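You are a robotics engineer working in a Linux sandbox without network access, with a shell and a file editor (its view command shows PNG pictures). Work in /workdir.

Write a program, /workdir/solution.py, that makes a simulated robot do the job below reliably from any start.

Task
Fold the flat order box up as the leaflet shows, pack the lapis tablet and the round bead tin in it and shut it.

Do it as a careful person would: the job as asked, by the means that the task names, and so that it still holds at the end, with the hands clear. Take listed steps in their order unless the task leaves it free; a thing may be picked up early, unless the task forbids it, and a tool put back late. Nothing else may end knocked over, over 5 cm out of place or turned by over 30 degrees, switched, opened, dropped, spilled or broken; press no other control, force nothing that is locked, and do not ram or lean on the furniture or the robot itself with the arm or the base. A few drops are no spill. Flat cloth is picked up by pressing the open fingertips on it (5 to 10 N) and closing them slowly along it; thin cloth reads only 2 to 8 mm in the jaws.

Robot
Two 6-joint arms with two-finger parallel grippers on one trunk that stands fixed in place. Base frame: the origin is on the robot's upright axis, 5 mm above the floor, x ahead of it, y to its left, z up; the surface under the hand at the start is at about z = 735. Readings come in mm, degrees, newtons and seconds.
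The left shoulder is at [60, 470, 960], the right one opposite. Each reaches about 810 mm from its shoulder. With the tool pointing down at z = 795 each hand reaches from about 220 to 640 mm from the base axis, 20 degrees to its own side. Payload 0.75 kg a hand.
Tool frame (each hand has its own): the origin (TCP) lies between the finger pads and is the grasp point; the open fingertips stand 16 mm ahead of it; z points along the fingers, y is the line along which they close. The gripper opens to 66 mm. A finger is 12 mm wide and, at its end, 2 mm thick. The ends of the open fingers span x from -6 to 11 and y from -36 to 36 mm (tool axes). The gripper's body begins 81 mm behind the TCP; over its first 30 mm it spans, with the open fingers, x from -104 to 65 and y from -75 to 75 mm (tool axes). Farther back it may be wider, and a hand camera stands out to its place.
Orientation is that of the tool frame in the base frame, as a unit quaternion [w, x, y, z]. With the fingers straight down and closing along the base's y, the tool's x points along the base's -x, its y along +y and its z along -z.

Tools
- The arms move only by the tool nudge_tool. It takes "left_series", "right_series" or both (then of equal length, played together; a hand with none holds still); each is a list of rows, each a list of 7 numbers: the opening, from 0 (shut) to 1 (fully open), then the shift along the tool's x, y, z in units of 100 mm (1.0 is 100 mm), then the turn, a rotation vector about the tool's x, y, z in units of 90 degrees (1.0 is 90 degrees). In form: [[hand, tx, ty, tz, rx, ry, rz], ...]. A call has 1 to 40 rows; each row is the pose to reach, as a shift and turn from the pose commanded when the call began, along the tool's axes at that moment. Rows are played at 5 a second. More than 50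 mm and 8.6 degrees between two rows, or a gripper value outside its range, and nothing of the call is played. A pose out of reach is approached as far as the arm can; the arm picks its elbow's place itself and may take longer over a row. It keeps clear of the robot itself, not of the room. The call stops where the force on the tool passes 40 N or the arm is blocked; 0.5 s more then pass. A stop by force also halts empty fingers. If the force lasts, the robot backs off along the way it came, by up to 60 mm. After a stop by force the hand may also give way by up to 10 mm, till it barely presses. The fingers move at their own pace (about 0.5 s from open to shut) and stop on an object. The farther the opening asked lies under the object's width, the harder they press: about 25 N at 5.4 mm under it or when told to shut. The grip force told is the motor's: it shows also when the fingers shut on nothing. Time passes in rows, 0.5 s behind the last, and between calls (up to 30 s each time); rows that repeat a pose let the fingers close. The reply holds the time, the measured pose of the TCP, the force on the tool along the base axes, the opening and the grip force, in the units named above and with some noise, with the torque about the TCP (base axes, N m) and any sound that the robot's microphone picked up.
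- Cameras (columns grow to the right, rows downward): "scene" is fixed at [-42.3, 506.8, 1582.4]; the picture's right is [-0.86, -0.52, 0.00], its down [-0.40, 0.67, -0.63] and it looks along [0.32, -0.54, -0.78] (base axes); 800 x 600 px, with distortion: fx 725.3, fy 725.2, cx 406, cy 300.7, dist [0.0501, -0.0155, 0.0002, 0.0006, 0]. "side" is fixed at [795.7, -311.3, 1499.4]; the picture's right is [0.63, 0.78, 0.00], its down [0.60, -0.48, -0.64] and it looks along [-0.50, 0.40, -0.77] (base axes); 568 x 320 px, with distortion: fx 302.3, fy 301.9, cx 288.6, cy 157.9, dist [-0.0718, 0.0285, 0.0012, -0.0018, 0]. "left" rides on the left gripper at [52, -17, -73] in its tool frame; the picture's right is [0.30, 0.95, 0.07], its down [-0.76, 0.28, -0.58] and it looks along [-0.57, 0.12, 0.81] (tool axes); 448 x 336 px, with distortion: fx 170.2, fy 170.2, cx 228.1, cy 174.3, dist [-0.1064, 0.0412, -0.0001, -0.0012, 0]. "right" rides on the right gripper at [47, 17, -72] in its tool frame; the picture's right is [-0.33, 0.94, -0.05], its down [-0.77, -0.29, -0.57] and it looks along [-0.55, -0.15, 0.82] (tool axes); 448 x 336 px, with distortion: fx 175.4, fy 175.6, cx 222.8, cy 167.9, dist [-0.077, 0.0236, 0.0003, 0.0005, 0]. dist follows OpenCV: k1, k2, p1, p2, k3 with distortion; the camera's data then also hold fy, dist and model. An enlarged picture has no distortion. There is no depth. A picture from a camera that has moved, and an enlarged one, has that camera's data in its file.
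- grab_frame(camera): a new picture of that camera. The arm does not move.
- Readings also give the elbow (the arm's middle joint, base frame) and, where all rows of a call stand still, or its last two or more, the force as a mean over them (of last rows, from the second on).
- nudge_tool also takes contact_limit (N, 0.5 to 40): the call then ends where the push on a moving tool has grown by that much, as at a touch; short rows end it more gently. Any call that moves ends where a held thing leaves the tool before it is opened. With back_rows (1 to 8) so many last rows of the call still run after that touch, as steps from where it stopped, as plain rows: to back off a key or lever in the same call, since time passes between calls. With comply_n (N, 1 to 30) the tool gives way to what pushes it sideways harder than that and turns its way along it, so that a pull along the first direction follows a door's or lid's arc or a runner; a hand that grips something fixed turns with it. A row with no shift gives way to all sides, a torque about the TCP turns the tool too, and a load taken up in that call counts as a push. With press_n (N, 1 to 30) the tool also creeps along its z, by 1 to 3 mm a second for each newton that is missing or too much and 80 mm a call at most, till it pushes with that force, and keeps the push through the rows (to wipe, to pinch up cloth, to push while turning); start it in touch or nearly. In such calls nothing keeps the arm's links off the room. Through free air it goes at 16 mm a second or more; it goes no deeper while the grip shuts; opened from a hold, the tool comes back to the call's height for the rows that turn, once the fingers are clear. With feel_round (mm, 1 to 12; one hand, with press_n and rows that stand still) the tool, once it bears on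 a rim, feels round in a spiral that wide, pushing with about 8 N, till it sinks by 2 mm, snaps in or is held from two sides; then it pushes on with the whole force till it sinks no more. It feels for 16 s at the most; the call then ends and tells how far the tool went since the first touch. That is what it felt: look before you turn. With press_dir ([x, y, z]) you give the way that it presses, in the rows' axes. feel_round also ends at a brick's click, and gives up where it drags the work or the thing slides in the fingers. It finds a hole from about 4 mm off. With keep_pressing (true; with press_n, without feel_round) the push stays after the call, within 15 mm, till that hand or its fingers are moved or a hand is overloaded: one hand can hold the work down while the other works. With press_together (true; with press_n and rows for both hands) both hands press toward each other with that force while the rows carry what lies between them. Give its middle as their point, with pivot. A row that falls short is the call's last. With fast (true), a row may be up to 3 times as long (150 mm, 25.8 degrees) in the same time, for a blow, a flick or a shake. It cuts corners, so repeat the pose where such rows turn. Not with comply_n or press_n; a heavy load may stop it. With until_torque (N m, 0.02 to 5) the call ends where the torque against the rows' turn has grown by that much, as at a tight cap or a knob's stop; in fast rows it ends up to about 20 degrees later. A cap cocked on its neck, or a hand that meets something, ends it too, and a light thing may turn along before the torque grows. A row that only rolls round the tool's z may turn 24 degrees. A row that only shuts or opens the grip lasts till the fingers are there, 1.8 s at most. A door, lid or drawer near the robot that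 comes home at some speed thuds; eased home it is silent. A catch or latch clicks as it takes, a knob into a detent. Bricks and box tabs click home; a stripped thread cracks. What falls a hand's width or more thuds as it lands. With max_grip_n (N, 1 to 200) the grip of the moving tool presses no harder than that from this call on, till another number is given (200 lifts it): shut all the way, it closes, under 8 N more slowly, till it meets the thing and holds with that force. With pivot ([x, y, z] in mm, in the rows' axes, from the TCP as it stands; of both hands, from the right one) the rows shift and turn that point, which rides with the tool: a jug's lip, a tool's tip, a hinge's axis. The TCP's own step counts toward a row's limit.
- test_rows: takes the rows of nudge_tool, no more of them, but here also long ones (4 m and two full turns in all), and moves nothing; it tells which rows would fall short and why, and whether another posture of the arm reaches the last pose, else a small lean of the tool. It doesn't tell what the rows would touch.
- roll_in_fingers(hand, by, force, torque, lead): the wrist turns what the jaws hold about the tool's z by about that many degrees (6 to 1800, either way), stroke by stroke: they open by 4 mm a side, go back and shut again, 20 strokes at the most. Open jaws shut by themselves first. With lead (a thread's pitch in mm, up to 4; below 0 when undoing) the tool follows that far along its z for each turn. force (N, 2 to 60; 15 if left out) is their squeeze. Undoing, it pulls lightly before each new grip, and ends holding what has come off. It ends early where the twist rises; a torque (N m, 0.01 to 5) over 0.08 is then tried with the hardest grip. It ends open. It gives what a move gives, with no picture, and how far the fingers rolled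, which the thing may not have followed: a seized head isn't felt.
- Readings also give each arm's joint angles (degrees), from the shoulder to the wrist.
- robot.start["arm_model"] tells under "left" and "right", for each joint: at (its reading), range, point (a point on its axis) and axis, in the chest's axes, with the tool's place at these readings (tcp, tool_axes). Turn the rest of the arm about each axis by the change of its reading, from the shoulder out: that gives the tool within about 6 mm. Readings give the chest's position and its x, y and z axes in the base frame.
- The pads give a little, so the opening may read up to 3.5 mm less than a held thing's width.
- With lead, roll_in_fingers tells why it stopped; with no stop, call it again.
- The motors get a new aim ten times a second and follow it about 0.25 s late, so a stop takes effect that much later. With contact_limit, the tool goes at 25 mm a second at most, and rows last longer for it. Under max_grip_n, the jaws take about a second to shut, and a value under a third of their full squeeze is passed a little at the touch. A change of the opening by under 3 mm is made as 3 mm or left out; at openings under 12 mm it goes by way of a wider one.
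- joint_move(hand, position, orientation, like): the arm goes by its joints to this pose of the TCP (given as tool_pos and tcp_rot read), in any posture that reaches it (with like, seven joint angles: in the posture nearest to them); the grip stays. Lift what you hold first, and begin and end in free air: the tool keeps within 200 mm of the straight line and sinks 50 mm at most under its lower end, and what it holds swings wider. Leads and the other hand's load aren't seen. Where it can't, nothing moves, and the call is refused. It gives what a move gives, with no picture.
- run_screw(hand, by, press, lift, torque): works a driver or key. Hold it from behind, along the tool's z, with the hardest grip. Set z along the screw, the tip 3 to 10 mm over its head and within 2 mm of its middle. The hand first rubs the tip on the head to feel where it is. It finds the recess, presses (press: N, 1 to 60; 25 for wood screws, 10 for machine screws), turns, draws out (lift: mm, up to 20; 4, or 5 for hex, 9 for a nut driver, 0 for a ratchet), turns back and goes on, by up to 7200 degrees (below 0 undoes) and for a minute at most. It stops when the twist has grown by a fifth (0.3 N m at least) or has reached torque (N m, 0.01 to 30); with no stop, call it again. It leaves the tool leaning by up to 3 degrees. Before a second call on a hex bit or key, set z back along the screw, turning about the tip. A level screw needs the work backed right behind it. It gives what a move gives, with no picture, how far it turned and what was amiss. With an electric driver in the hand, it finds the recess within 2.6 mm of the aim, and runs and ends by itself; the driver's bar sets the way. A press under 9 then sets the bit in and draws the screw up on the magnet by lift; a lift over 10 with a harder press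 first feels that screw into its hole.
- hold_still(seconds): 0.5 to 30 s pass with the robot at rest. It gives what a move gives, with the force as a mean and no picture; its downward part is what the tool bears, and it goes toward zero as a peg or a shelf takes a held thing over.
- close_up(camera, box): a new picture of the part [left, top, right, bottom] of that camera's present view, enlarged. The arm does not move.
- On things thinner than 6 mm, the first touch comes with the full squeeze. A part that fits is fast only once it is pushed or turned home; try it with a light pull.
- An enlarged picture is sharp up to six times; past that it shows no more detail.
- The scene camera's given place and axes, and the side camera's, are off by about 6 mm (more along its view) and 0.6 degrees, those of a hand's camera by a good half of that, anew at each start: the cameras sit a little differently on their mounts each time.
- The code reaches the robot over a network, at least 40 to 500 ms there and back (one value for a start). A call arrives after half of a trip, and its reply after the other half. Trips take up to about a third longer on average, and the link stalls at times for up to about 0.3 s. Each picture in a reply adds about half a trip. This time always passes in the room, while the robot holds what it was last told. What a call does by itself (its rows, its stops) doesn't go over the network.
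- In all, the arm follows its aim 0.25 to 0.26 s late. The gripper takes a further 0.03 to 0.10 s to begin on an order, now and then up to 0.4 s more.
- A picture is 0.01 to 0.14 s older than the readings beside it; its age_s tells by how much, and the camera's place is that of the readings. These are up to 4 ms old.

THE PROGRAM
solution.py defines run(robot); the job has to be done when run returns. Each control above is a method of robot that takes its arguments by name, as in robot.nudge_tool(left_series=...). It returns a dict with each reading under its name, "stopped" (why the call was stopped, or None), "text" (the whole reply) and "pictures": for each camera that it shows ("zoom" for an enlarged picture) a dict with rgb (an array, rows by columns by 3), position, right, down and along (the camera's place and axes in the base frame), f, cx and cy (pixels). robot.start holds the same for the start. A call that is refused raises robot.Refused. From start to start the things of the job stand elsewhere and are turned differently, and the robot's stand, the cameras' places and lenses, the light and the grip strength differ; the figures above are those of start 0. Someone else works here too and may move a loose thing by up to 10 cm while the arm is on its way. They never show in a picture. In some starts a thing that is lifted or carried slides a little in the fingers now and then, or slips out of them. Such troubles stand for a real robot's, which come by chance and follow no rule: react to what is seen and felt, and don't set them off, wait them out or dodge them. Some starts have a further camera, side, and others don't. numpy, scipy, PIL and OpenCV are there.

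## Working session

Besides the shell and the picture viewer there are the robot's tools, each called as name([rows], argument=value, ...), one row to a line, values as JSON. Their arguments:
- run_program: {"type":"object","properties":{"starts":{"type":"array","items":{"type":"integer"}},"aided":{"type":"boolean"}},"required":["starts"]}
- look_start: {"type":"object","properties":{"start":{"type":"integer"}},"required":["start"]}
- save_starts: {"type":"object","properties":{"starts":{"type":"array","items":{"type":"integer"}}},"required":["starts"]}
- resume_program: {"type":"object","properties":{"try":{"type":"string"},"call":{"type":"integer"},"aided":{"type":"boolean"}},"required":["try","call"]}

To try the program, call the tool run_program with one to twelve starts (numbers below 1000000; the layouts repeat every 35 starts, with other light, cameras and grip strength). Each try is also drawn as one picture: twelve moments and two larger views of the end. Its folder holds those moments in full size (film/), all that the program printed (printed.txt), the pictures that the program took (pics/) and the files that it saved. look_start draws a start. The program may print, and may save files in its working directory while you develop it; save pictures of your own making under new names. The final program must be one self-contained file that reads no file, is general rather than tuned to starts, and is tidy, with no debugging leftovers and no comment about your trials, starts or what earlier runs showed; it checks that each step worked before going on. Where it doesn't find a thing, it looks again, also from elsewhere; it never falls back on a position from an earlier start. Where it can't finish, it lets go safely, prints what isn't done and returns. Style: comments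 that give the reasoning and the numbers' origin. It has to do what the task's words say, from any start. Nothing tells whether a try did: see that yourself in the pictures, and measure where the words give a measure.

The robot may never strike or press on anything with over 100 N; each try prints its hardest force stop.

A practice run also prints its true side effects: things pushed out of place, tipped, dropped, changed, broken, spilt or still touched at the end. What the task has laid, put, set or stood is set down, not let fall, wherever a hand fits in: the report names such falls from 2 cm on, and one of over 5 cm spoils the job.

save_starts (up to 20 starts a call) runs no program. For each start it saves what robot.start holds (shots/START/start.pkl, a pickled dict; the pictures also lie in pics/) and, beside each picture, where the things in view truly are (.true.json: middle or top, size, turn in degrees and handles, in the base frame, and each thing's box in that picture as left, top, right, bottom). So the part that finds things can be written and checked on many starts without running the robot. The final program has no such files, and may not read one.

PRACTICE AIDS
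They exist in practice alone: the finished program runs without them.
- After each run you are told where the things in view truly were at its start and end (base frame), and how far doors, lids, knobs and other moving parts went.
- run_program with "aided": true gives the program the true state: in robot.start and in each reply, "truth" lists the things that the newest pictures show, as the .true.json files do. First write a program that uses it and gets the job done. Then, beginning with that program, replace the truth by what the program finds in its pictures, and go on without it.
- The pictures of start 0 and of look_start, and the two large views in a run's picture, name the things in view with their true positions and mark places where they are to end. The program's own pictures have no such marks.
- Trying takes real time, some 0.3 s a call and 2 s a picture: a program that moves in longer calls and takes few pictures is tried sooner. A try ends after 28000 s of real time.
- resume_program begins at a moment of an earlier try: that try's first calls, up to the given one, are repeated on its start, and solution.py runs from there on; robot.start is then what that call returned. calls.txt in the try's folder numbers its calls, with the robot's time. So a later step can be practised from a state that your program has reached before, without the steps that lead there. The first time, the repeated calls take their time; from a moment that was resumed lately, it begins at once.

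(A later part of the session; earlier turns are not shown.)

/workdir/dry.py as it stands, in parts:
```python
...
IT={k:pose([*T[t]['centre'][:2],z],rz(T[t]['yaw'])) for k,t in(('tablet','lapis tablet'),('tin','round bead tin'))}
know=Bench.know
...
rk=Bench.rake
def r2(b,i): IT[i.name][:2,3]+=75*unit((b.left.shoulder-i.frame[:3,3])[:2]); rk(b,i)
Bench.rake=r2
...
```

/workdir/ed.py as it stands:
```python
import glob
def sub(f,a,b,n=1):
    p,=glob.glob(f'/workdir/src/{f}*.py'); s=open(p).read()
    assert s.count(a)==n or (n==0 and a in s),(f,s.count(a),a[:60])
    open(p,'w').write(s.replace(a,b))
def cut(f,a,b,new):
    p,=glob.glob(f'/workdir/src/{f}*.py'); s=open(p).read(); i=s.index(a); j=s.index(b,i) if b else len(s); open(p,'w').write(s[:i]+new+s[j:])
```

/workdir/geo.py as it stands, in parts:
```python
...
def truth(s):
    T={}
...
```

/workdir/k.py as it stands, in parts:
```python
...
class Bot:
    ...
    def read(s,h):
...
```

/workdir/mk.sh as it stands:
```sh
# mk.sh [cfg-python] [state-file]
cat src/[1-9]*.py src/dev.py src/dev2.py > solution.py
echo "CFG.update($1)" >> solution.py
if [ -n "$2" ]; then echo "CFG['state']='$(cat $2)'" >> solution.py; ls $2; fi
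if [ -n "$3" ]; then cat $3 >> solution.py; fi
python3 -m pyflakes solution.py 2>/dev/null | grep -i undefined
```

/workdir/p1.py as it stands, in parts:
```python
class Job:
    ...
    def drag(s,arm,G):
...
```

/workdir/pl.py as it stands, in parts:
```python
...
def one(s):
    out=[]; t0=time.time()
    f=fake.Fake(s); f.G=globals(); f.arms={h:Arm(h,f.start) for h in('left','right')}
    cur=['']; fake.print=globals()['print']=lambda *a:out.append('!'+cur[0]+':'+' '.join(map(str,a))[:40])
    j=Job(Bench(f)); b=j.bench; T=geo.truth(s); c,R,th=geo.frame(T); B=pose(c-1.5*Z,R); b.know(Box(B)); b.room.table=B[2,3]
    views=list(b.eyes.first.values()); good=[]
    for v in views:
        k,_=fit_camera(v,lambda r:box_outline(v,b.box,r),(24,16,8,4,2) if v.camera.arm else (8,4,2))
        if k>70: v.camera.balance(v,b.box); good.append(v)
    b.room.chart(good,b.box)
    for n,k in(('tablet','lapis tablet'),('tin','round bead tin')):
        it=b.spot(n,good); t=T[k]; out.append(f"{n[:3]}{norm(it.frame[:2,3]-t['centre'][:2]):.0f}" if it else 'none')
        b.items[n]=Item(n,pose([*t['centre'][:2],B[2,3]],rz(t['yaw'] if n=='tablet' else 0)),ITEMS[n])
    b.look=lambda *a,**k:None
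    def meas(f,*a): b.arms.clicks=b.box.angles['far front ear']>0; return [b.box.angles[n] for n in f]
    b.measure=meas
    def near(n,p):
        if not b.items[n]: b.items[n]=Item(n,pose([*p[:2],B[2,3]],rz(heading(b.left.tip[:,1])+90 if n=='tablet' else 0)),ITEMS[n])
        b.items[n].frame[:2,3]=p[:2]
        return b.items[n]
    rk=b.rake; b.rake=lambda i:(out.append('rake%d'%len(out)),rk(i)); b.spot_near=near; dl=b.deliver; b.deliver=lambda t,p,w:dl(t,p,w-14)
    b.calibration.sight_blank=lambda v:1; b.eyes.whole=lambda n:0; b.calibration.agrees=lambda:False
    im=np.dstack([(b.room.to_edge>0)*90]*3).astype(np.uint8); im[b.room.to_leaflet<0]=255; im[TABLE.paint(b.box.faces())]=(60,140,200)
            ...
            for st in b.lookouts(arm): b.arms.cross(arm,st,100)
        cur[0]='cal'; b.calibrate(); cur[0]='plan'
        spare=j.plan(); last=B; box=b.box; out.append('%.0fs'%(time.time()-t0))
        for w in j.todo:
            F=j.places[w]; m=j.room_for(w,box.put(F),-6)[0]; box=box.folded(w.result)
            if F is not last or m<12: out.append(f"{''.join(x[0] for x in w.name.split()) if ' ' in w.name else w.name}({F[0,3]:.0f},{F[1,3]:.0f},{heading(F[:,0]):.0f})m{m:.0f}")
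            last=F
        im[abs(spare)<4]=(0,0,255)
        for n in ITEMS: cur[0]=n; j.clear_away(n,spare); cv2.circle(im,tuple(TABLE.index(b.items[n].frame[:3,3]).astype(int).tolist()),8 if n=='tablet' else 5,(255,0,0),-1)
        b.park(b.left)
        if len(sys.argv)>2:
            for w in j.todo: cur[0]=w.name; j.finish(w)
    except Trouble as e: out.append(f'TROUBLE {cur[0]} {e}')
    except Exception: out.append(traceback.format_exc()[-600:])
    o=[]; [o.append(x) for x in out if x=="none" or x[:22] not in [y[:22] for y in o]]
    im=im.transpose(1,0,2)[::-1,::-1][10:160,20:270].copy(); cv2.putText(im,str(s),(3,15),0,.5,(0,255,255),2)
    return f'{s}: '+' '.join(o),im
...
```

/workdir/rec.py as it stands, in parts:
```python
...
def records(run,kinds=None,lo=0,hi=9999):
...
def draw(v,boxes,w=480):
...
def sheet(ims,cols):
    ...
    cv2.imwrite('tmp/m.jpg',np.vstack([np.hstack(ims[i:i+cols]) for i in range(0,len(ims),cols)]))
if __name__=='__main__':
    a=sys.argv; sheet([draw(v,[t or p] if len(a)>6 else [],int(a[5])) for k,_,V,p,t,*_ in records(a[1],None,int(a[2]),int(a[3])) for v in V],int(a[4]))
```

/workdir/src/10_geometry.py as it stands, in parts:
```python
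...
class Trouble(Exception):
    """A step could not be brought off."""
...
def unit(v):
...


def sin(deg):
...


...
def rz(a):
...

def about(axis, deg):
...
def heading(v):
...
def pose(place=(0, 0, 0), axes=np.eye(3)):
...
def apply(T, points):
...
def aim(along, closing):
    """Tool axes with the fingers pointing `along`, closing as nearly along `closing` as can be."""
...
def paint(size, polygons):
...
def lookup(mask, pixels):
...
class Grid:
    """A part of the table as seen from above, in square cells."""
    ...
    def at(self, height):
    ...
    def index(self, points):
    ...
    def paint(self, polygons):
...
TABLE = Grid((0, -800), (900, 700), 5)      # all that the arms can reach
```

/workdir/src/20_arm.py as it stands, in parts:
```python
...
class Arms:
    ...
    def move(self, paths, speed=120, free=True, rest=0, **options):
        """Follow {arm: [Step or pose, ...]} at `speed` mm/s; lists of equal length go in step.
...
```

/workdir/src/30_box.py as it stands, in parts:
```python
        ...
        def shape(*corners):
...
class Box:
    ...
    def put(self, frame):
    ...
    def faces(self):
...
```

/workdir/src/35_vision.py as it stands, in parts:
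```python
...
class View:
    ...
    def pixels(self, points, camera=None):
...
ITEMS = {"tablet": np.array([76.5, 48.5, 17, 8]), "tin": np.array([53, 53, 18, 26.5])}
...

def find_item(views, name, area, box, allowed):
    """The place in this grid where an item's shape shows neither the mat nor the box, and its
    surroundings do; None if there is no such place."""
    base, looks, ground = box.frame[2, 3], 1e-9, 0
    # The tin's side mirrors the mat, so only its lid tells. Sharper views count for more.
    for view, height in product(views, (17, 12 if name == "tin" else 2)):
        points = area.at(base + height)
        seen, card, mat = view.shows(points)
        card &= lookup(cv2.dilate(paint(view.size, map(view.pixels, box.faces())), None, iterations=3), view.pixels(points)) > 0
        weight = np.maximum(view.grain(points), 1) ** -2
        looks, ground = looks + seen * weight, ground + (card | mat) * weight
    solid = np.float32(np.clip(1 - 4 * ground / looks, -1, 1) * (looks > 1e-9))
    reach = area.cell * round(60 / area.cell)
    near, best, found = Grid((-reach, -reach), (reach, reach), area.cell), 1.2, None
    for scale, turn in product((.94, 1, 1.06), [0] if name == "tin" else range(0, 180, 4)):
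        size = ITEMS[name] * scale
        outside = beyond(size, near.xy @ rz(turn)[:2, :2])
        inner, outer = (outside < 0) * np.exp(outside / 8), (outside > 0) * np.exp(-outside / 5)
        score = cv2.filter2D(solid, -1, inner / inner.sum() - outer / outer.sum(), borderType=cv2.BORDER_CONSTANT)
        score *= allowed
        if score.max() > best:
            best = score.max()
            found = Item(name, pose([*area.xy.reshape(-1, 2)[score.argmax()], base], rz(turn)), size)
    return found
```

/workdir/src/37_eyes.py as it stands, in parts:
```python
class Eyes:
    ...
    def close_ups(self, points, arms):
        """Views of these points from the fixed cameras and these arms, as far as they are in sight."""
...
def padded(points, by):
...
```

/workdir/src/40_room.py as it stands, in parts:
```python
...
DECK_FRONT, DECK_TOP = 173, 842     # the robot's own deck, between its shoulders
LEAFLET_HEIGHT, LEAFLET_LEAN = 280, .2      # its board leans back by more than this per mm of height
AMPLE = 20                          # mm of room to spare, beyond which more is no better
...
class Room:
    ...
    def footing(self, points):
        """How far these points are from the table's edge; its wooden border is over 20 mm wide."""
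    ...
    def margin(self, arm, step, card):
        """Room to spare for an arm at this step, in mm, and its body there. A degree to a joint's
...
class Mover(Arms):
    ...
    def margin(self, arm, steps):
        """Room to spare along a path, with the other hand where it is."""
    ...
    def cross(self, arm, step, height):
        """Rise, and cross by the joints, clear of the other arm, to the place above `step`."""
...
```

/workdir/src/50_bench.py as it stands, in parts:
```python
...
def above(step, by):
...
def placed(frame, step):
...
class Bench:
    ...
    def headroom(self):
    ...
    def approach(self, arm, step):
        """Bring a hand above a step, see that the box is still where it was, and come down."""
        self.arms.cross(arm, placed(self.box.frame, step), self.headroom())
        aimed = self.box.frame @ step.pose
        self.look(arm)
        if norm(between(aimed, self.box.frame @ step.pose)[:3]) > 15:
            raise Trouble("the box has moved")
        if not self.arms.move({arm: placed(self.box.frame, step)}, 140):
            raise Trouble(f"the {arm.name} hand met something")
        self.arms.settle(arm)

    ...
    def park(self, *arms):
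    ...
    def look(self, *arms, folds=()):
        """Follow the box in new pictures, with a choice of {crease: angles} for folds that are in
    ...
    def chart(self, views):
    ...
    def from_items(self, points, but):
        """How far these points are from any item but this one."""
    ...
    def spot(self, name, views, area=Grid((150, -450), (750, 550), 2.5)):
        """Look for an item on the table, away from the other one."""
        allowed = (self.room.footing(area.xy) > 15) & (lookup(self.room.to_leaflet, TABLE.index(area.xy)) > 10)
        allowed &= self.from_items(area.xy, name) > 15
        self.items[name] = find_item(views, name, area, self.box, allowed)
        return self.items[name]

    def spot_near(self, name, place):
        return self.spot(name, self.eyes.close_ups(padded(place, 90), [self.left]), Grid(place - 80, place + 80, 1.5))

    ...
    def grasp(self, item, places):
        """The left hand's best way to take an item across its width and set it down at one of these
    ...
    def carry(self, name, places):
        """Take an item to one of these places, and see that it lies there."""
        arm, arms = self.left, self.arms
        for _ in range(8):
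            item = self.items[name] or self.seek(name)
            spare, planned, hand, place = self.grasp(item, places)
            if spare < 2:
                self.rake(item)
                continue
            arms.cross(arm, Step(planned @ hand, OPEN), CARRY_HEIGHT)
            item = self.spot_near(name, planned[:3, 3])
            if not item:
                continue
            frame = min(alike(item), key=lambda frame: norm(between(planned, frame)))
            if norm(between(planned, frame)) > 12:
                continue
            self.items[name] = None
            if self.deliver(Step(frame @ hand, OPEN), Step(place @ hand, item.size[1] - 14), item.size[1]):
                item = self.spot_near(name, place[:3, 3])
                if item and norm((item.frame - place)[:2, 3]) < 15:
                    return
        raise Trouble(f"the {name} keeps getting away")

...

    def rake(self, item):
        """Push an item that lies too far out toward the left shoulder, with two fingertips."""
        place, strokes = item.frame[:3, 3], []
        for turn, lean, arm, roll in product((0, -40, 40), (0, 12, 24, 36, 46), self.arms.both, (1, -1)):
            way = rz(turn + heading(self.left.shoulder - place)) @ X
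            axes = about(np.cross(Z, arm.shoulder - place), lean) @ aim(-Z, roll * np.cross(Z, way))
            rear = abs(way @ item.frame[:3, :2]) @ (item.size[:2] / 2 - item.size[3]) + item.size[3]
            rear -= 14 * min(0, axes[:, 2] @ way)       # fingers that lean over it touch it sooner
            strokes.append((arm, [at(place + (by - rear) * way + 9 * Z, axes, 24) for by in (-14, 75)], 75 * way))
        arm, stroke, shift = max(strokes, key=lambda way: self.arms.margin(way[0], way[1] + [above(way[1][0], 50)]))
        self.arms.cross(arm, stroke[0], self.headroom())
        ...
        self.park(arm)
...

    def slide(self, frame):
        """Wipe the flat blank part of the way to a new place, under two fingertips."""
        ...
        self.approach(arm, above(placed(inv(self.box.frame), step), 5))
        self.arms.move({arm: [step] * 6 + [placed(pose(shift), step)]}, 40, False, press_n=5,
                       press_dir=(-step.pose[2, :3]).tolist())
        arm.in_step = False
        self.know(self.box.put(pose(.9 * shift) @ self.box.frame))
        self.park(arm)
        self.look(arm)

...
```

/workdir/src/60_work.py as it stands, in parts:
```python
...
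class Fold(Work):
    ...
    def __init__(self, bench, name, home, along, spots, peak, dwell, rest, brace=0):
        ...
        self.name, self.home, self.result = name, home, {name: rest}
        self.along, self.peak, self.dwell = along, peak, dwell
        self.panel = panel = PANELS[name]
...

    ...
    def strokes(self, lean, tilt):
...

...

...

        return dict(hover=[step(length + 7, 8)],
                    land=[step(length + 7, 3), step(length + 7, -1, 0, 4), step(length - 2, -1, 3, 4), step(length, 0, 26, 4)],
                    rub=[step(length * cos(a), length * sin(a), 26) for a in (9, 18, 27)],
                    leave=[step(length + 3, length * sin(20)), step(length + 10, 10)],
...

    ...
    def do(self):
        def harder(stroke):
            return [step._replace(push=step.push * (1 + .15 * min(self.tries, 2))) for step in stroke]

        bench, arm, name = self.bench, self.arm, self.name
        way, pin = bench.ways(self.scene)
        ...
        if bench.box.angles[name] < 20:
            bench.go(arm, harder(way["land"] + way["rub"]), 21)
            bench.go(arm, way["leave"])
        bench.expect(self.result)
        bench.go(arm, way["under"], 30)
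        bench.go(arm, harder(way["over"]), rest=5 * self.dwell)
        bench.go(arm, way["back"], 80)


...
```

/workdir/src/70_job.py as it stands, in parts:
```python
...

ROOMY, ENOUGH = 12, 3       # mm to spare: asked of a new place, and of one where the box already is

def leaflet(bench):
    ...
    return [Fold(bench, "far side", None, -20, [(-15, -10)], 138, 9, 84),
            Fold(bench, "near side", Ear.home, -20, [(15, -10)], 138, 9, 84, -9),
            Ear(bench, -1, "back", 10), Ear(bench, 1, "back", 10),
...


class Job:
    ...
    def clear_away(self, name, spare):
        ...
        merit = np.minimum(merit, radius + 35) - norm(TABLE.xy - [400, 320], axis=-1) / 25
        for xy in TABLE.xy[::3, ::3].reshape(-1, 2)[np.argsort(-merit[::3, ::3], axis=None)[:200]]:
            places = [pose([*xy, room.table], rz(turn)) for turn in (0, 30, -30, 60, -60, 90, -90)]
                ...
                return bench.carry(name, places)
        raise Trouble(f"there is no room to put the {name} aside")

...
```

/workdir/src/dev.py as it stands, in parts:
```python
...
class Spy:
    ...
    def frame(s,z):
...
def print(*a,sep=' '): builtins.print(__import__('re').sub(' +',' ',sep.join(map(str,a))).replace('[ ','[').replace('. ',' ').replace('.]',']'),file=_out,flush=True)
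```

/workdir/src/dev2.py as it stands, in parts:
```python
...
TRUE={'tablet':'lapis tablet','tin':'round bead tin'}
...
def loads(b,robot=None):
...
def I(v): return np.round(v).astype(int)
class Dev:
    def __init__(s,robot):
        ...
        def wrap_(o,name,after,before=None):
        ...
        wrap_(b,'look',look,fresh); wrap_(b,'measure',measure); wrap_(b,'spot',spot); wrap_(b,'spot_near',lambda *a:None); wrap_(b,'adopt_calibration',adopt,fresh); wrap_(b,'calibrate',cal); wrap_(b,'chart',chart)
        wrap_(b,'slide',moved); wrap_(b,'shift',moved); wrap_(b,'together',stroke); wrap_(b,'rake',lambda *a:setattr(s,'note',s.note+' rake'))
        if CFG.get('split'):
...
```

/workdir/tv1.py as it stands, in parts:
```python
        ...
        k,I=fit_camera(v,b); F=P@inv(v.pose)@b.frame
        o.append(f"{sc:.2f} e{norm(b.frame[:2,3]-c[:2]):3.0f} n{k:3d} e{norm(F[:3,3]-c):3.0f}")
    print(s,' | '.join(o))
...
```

```bash
cd /workdir && export OMP_NUM_THREADS=1 OPENBLAS_NUM_THREADS=1; python3 - <<'EOF'
from ed import *
sub('40','LEAFLET_HEIGHT, LEAFLET_LEAN = 280, .2      # its board leans back by more than this per mm of height','LEAFLET_HEIGHT, LEAFLET_LEAN = 280, .4      # its board is 265 high and leans back by 0.5 of that')
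s=open('pl.py').read()
s=s.replace("    b.room.chart(good,b.box)\n","""    b.room.chart(good,b.box)
    for d in sorted(glob.glob(f'runs/*_start{s}/rec.pkl'))[::-1]:
        import rec
        R=list(rec.records(d.split('/')[1],['chart']))
        if R: b.room.table=R[-1][3].frame[2,3]; b.room.chart(R[-1][2],R[-1][3]); b.room.table=B[2,3]; out.append('R'); break
""").replace("for n in ITEMS: cur[0]=n","for n in reversed(ITEMS): cur[0]=n")
open('pl.py','w').write(s)
EOF
time python3 pl.py "[0,1,2,8,13,17,7]" 1
```

```text
0: R tab3 tin1 7s fs(316,20,-21)m10 ns(385,50,0)m11 ffe(370,10,10)m14 fw(355,10,0)m20 fw(390,112,-10)m14 nw(390,112,0)m14 packing(370,115,15)m14
1: R tab1 tin0 15s fs(406,-118,-18)m13 ns(415,10,0)m13 fw(415,10,0)m12 fw(405,112,0)m20 packing(400,115,15)m20 rake9
2: R tab1 tin1 5s fs(379,-46,2)m12 ns(415,10,0)m13 fw(405,112,0)m20 packing(400,115,15)m20
8: R tab1 tin0 25s fs(290,4,-4)m12 ns(415,70,-30)m14 fbe(370,10,-20)m12 fw(355,50,-10)m14 fw(375,112,-20)m15 nw(375,152,0)m13 packing(355,135,5)m7 lid(355,135,5)m7 TROUBLE tablet there is no room to put the tablet aside
13: R tab1 tin4 5s ns(415,10,0)m13 fw(400,10,0)m16 fw(390,112,0)m11 packing(400,115,15)m14
17: R tab2 none 8s fs(356,-125,29)m15 nfe(415,10,0)m20 fw(405,112,0)m20 packing(400,115,15)m20 rake8 TROUBLE tablet the right arm cannot reach [  37.   69.   41.    9.   24. -109.]
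7: R tab1 tin0 5s ns(415,10,0)m13 fw(415,10,0)m11 fw(405,112,0)m19 packing(400,115,15)m20
real	1m3.718s
user	1m52.765s
sys	0m0.902s
```

View /workdir/tmp/m.jpg

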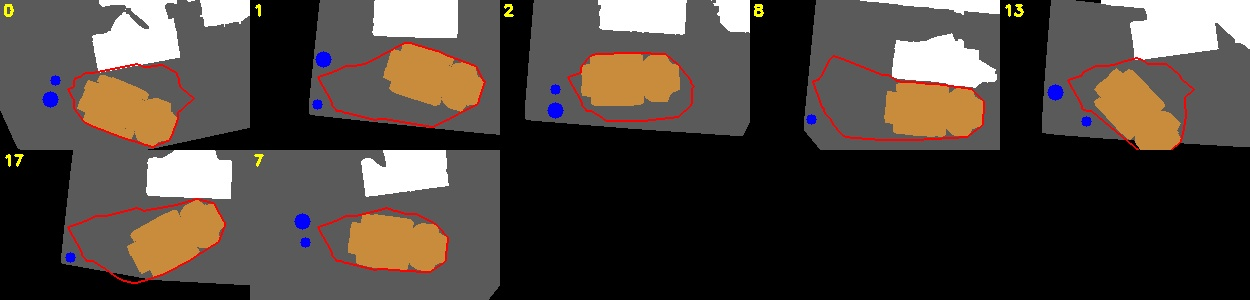

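```bash
cd /workdir && python3 - <<'EOF'
import geo,numpy as np
for s in range(20):
    T=geo.truth(s); print(s,*[f"{k[:3]}({t['centre'][0]:.0f},{t['centre'][1]:.0f},{t['yaw']%180:.0f}) L{np.hypot(t['centre'][0]-60,t['centre'][1]-470):.0f} R{np.hypot(t['centre'][0]-60,t['centre'][1]+470):.0f} r{np.hypot(*t['centre'][:2]):.0f}" for k in('lapis tablet','round bead tin') for t in [T[k]]])
EOF
```

```text
0 lap(358,354,100) L320 R876 r503 rou(243,249,59) L287 R742 r348
1 lap(558,-57,148) L725 R647 r561 rou(342,140,107) L434 R672 r370
2 lap(308,241,94) L338 R753 r391 rou(436,270,18) L426 R830 r513
3 lap(392,131,170) L474 R687 r413 rou(287,61,57) L468 R577 r293
4 lap(419,185,24) L458 R747 r458 rou(334,125,175) L441 R655 r357
5 lap(438,49,157) L566 R642 r441 rou(345,101,118) L466 R638 r359
6 lap(369,16,127) L549 R576 r369 rou(537,65,21) L626 R717 r541
7 lap(486,283,86) L465 R865 r562 rou(370,200,9) L411 R738 r421
8 lap(366,41,33) L527 R596 r368 rou(520,28,175) L638 R678 r521
9 lap(358,269,155) L359 R797 r448 rou(311,345,99) L280 R853 r464
10 lap(511,225,158) L513 R829 r558 rou(343,163,63) L418 R693 r380
11 lap(602,97,60) L658 R784 r610 rou(467,156,53) L514 R747 r492
12 lap(346,226,130) L376 R752 r413 rou(454,250,27) L451 R821 r518
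13 lap(371,180,76) L425 R721 r412 rou(245,172,18) L351 R668 r299
14 lap(364,221,82) L393 R755 r426 rou(405,351,166) L365 R891 r536
15 lap(541,58,129) L633 R714 r544 rou(304,21,86) L511 R548 r305
16 lap(497,169,59) L531 R774 r525 rou(468,249,159) L464 R827 r530
17 lap(599,21,146) L702 R729 r599 rou(411,29,53) L564 R610 r412
18 lap(412,87,115) L520 R659 r421 rou(412,251,123) L415 R802 r482
19 lap(496,13,144) L632 R651 r496 rou(283,75,37) L454 R589 r293
```

```bash
cd /workdir && export OMP_NUM_THREADS=1 OPENBLAS_NUM_THREADS=1; cat > t5.py <<'EOF'
from rec import *
import inspect
src=open('src/35_vision.py').read(); src=src[src.index('def find_item'):].replace('1.2, None','0, None').replace('return found','return found,best,solid'); exec(src.replace('def find_item','def fi'))
def go(run,lo,hi,show=None):
  ims=[]
  for k,a,V,p,t,T,C in records(run,['spot_near'],lo,hi):
    name,place=a; area=Grid(place-80,place+80,1.5); it,sc,solid=fi(V,name,area,p,np.ones(area.xy.shape[:2],bool) if 0 else norm(area.xy-T[TRUE['tin' if name=='tablet' else 'tablet']]['centre'][:2],axis=-1)>42)
    e=it.frame[:2,3]-apply(C,T[TRUE[name]]['centre'])[:2]; print(V[-1].n,name[:3],f'{sc:.2f}',I(e),end='; ')
    if show and V[-1].n in show: ims+=[draw(v,[],300) for v in V]+[cv2.resize(np.dstack([np.uint8(solid*127+127)]*3),(300,300))]
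  print()
  if ims: sheet(ims,4)
if __name__=='__main__': go(sys.argv[1],int(sys.argv[2]),int(sys.argv[3]),eval(sys.argv[4]) if len(sys.argv)>4 else None)
EOF
python3 t5.py 062_start17 0 670 "set(range(55,62))|set(range(645,662))"
```

```text
45 tin 1.55 [-1  2]; 58 tin 1.20 [0 1]; 67 tin 1.24 [2 4]; 82 tin 1.25 [2 3]; 89 tab 1.67 [-1  0]; 93 tab 1.65 [0 0]; 108 tab 1.41 [0 1]; 612 tab 1.41 [0 0]; 628 tab 1.47 [1 1]; 634 tin 1.19 [1 1]; 654 tin 1.16 [2 2]; 664 tin 1.16 [2 2]; 
```

View /workdir/tmp/m.jpg

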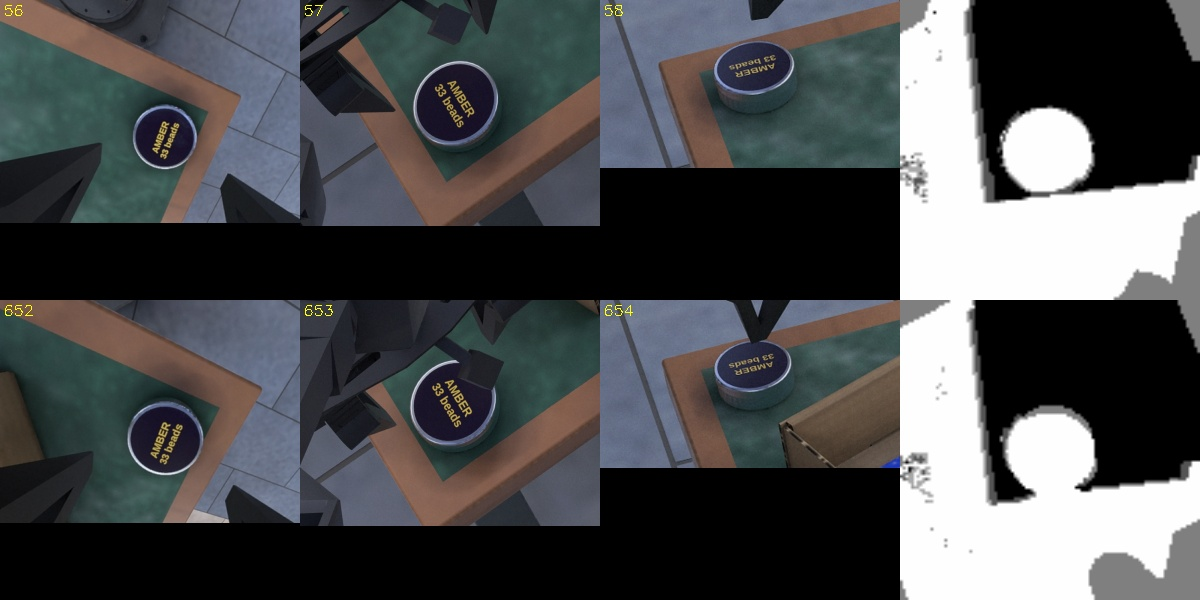

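```bash
cd /workdir && export OMP_NUM_THREADS=1 OPENBLAS_NUM_THREADS=1; cp -r src old/src_run62; python3 - <<'EOF'
from ed import *
sub('35','def find_item(views, name, area, box, allowed):','def find_item(views, name, area, box, border, allowed):')
sub('35','''shows neither the mat nor the box, and its
    surroundings do; None if there is no such place."""''','''shows neither the mat, its wooden border nor
    the box, and its surroundings do; None if there is no such place."""''')
sub('35','''        card &= lookup(cv2.dilate(paint(view.size, map(view.pixels, box.faces())), None, iterations=3), view.pixels(points)) > 0
''','''        on_box = cv2.dilate(paint(view.size, map(view.pixels, box.faces())), None, iterations=3)
        card &= border | (lookup(on_box, view.pixels(points)) > 0)
''')
sub('50','''        allowed = (self.room.footing(area.xy) > 15) & (lookup(self.room.to_leaflet, TABLE.index(area.xy)) > 10)
        allowed &= self.from_items(area.xy, name) > 15
        self.items[name] = find_item(views, name, area, self.box, allowed)''','''        to_edge, to_leaflet = (lookup(chart, TABLE.index(area.xy)) for chart in (self.room.to_edge, self.room.to_leaflet))
        allowed = (to_edge > -5) & (to_leaflet > 10) & (self.from_items(area.xy, name) > 15)
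        self.items[name] = find_item(views, name, area, self.box, to_edge < 12, allowed)''')
cut('50','    def rake(self','    def slide(','''    def drag(self, arm, step, shift):
        """Press on something at this step and take it along: the pads hold better than the mat."""
        self.arms.move({arm: [step] * 6 + [placed(pose(shift), step)]}, 40, False, press_n=5,
                       press_dir=(-step.pose[2, :3]).tolist())
        arm.in_step = False
        self.park(arm)

    def draw_near(self, item):
        """Drag an item that lies too far out toward the left shoulder."""
        place, ways = item.frame[:3, 3], []
        shift = 90 * rz(heading(self.left.shoulder - place)) @ X
        for lean, arm, roll in product((15, 25, 35, 45), self.arms.both, (1, -1)):
            across = np.cross(Z, arm.shoulder - place)
            ways.append((arm, at(place + (item.size[2] + 3) * Z, about(across, lean) @ aim(-Z, roll * across), 18)))
        arm, step = max(ways, key=lambda way: self.arms.margin(way[0], [way[1], above(way[1], 40), placed(pose(shift), way[1])]))
        self.arms.cross(arm, step, self.headroom())
        item = self.spot_near(item.name, place, arm)
        if item and norm(item.frame[:3, 3] - place) < 8:
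            self.drag(arm, step, shift)
            self.spot_near(item.name, place + shift * .7)
        else:
            self.park(arm)

''')
cut('50','        self.arms.move({arm: [step] * 6 + [placed(pose(shift), step)]}, 40, False, press_n=5,\n                       press_dir=(-step.pose[2, :3]).tolist())\n        arm.in_step = False\n        self.know','        self.look(arm)\n\n    def shift','''        self.know(self.box.put(pose(.9 * shift) @ self.box.frame))
        self.drag(arm, step, shift)
''')
sub('50','self.rake(item)','self.draw_near(item)')
sub('50','''    def spot_near(self, name, place):
        return self.spot(name, self.eyes.close_ups(padded(place, 90), [self.left]), Grid''','''    def spot_near(self, name, place, arm=None):
        return self.spot(name, self.eyes.close_ups(padded(place, 90), [arm or self.left]), Grid''')
cut('70','        for xy in TABLE.xy[::3','        raise Trouble(f"there is no room to put','''        for xy in TABLE.xy[::2, ::2].reshape(-1, 2)[np.argsort(-merit[::2, ::2], axis=None)]:
            if norm(xy - bench.left.shoulder[:2]) < 600:
                places = [pose([*xy, room.table], rz(turn)) for turn in (0, 30, -30, 60, -60, 90, -90)]
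                if bench.grasp(item._replace(frame=places[4]), places)[0] > ROOMY:
                    return bench.carry(name, places)
''')
sub('70','ROOMY, ENOUGH = 12, 3 ','ROOMY, ENOUGH = 11, 6 ')
sub('60','self.along, self.peak, self.dwell = along, peak, dwell','self.along, self.peak, self.dwell, self.effort = along, peak, dwell, 1')
sub('60','step(length, 0, 26, 4)]','step(length, 0, 20, 4)]')
sub('60','length * sin(a), 26) for','length * sin(a), 20) for')
cut('60','        def harder(stroke)','        bench, arm, name = self.bench','')
sub('60','''            bench.go(arm, harder(way["land"] + way["rub"]), 21)
''','''            effort, self.effort = self.effort, .85 * self.effort    # gentler next time, if this stops a hand
            bench.go(arm, [step._replace(push=effort * step.push) for step in way["land"] + way["rub"]], 15)
            self.effort = 1.15 * effort                             # harder, if it has not done
''')
sub('60','harder(way["over"])','way["over"]')
sub('70','[(15, -10)], 138','[(15, -10), (5, -10)], 138')
sub('dev2',"wrap_(b,'rake'","wrap_(b,'draw_near'")
for f in('pl.py','dry.py'):
    s=open(f).read().replace('.rake','.draw_near').replace('def near(n,p):','def near(n,p,*a):'); 
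    s=s.replace("def r2(b,i): IT[i.name][:2,3]+=75*unit((b.left.shoulder-i.frame[:3,3])[:2]); rk(b,i)","def r2(b,i): rk(b,i); IT[i.name][:2,3]+=75*unit((b.left.shoulder-i.frame[:3,3])[:2]); b.items[i.name]=None")
    open(f,'w').write(s)
s=open('t5.py').read().replace("fi(V,name,area,p,","fi(V,name,area,p,lookup(B.room.to_edge,TABLE.index(area.xy))<12,").replace("  ims=[]\n","  ims=[]; B=loads(base64.b64decode(open(glob.glob(f'runs/{run}/*.b64')[0]).read()))[0]\n"); open('t5.py','w').write(s)
EOF
sed -n 82,100p src/10_geometry.py; python3 t5.py 062_start17 0 670; time python3 pl.py "range(20)" 1
```

```text
def aim(along, closing):
    """Tool axes with the fingers pointing `along`, closing as nearly along `closing` as can be."""
    z = unit(along)
    y = unit(closing - z * np.dot(z, closing))
    return np.column_stack([np.cross(y, z), y, z])


def raised(T, by):
    return pose(Z * by) @ T


def robust_fit(misses, doubt, values, rounds=4, trust=1.0):
    """Least squares in which a miss beyond 1 counts less and less, and each value is expected
    within its `doubt` of zero. Gives the values and their covariance."""
    for _ in range(rounds):
        now = misses(values)
        slopes = np.array([misses(values + step) - now for step in np.diag(doubt) / 1000]) * 1000
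        weighted = trust * slopes / (1 + now ** 2)
        covariance = inv(weighted @ slopes.T + np.eye(len(doubt)))
45 tin 1.55 [-1  2]; 58 tin 1.58 [1 3]; 67 tin 1.63 [2 4]; 82 tin 1.63 [2 3]; 89 tab 1.67 [-1  0]; 93 tab 1.65 [0 0]; 108 tab 1.60 [0 1]; 612 tab 1.68 [0 0]; 628 tab 1.47 [1 1]; 634 tin 1.61 [2 1]; 654 tin 1.58 [2 2]; 664 tin 1.58 [2 2]; 
0: R tab3 tin1 8s fs(316,20,-21)m10 ns(385,50,0)m11 ffe(370,10,10)m14 fw(355,10,0)m20 fw(390,112,-10)m14 nw(390,112,0)m14 packing(370,115,15)m14
1: R tab1 tin0 15s fs(406,-118,-18)m13 ns(415,10,0)m13 fw(415,10,0)m12 fw(405,112,0)m20 packing(400,115,15)m20 rake9
2: R tab1 tin1 5s fs(394,-46,2)m11 ns(415,10,0)m13 fw(405,112,0)m20 packing(400,115,15)m20
3: tab4 tin3 12s fs(393,-121,-34)m10 ns(415,10,0)m15 fw(405,112,0)m20 packing(400,115,15)m20
4: tab1 tin1 5s ns(415,10,0)m14 fw(405,112,0)m20 packing(400,115,15)m20
5: tab4 tin4 14s fs(336,-149,1)m11 ns(415,10,0)m14 fw(405,112,0)m20 packing(400,115,15)m20
6: tab2 tin0 10s fs(402,-122,-19)m11 ns(430,10,0)m14 fw(415,10,0)m11 fw(405,112,0)m19 nw(420,112,0)m13 packing(400,115,15)m20
7: R tab1 tin0 5s ns(415,10,0)m13 fw(415,10,0)m11 fw(405,112,0)m19 packing(400,115,15)m20
8: R tab1 tin0 26s fs(290,4,-4)m12 ns(400,10,-30)m10 nbe(415,10,-30)m15 fbe(370,10,-20)m12 fw(355,50,-10)m14 fw(375,112,-20)m15 nw(375,152,0)m13 packing(355,135,5)m7 lid(355,135,5)m7
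9: none none 5s fs(327,-29,15)m15 ns(415,10,0)m15 fw(405,112,0)m20 packing(400,115,15)m20
10: tab2 tin1 5s ns(415,10,0)m13 fw(405,112,0)m20 packing(400,115,15)m20
11: tab4 tin3 7s fs(441,-106,-7)m10 ns(415,10,0)m13 fw(405,112,0)m20 packing(400,115,15)m20 rake7 rake8
12: tab1 tin3 5s ns(415,10,0)m14 fw(405,112,0)m20 packing(385,115,15)m18
13: R tab1 tin4 5s ns(415,10,0)m13 fw(400,10,0)m16 fw(390,112,0)m11 packing(400,115,15)m14
14: tab1 tin2 9s fs(383,-115,21)m10 ns(445,10,0)m16 fbe(415,10,0)m20 fw(405,112,0)m20 nw(405,112,10)m18
15: tab1 tin2 8s fs(381,-136,16)m11 ns(415,10,0)m14 fw(405,112,0)m20 packing(400,115,15)m20
16: tab1 tin2 5s ns(415,10,0)m12 fw(405,112,0)m20 nw(420,112,0)m13 packing(400,115,15)m20
17: R tab2 none 8s fs(311,-165,29)m10 ns(415,10,0)m14 fw(405,112,0)m20 packing(400,115,15)m20 rake8
18: tab1 tin1 5s ns(415,10,0)m14 fw(405,112,0)m20 packing(400,115,15)m20
19: tab2 tin5 6s fs(375,-126,3)m10 ns(415,10,0)m13 fw(415,10,0)m10 fw(405,112,0)m18 packing(400,115,15)m20
real	2m55.042s
user	5m32.310s
sys	0m1.890s
```

View /workdir/tmp/m.jpg

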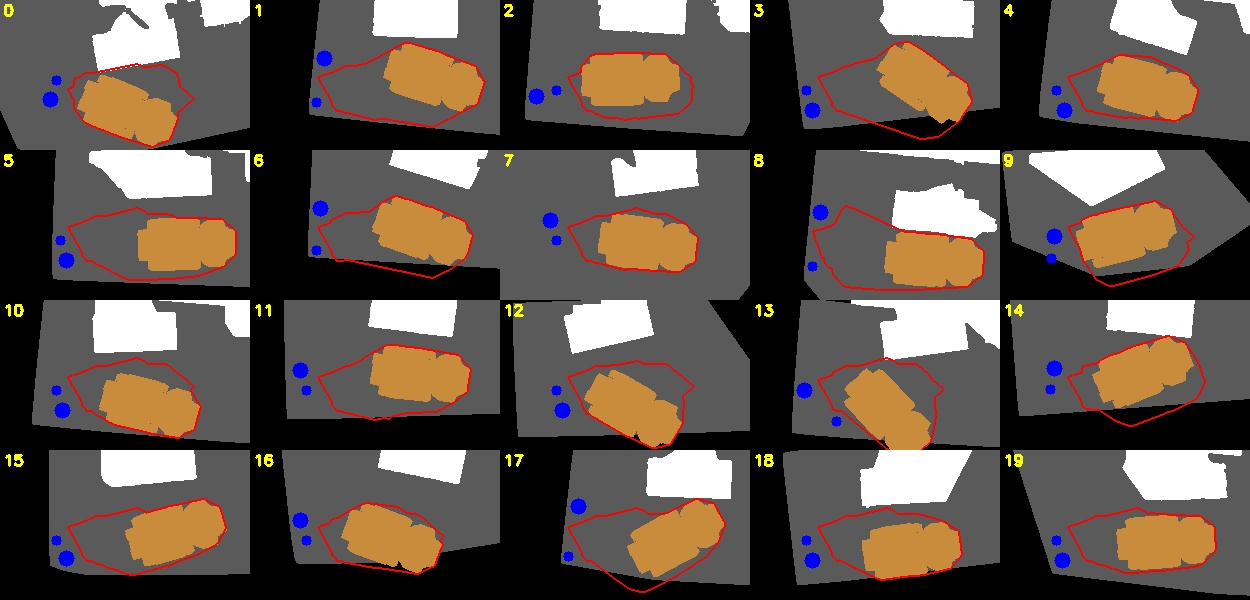

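```bash
cd /workdir && export OMP_NUM_THREADS=1 OPENBLAS_NUM_THREADS=1; cat > o.sh <<'EOF'
# o.sh run : compact outs
for d in $(ls -d runs/$1*); do echo "== $d"; grep -v '^ [0-9]' $d/out.txt | sed 's/ !T[0-9]*\/[78][0-9]//g; s/the force on the tool passed its limit at//; s/(the readings.*//' | cut -c1-${2:-260} | tr '\n' '|'; echo; done
EOF
bash mk.sh "film=['front wall','lid'],size=330"; python3 dry.py 17
```

```text
pictures 248
40 survey: True0f1f53121221120101  | 92 -: rake  | 150 Ls: to[337 -143]29 True1f2f54231110210101112221111 m86  | 179 Rs: m90  | 207 Rb: m90  | 238 Lb: m90  | 278 Rf: to[412 10]0 m90  | 305 Lf: m90  | 352 F:  | 380 Bk: m9  | 420 Lw: to[404 111]0 m58  | 448 Rw: m57  | 476 Fl: m90  | 525 packing:  | 569 Lid: m88,88  | end 0 s cpu 69 | 
```

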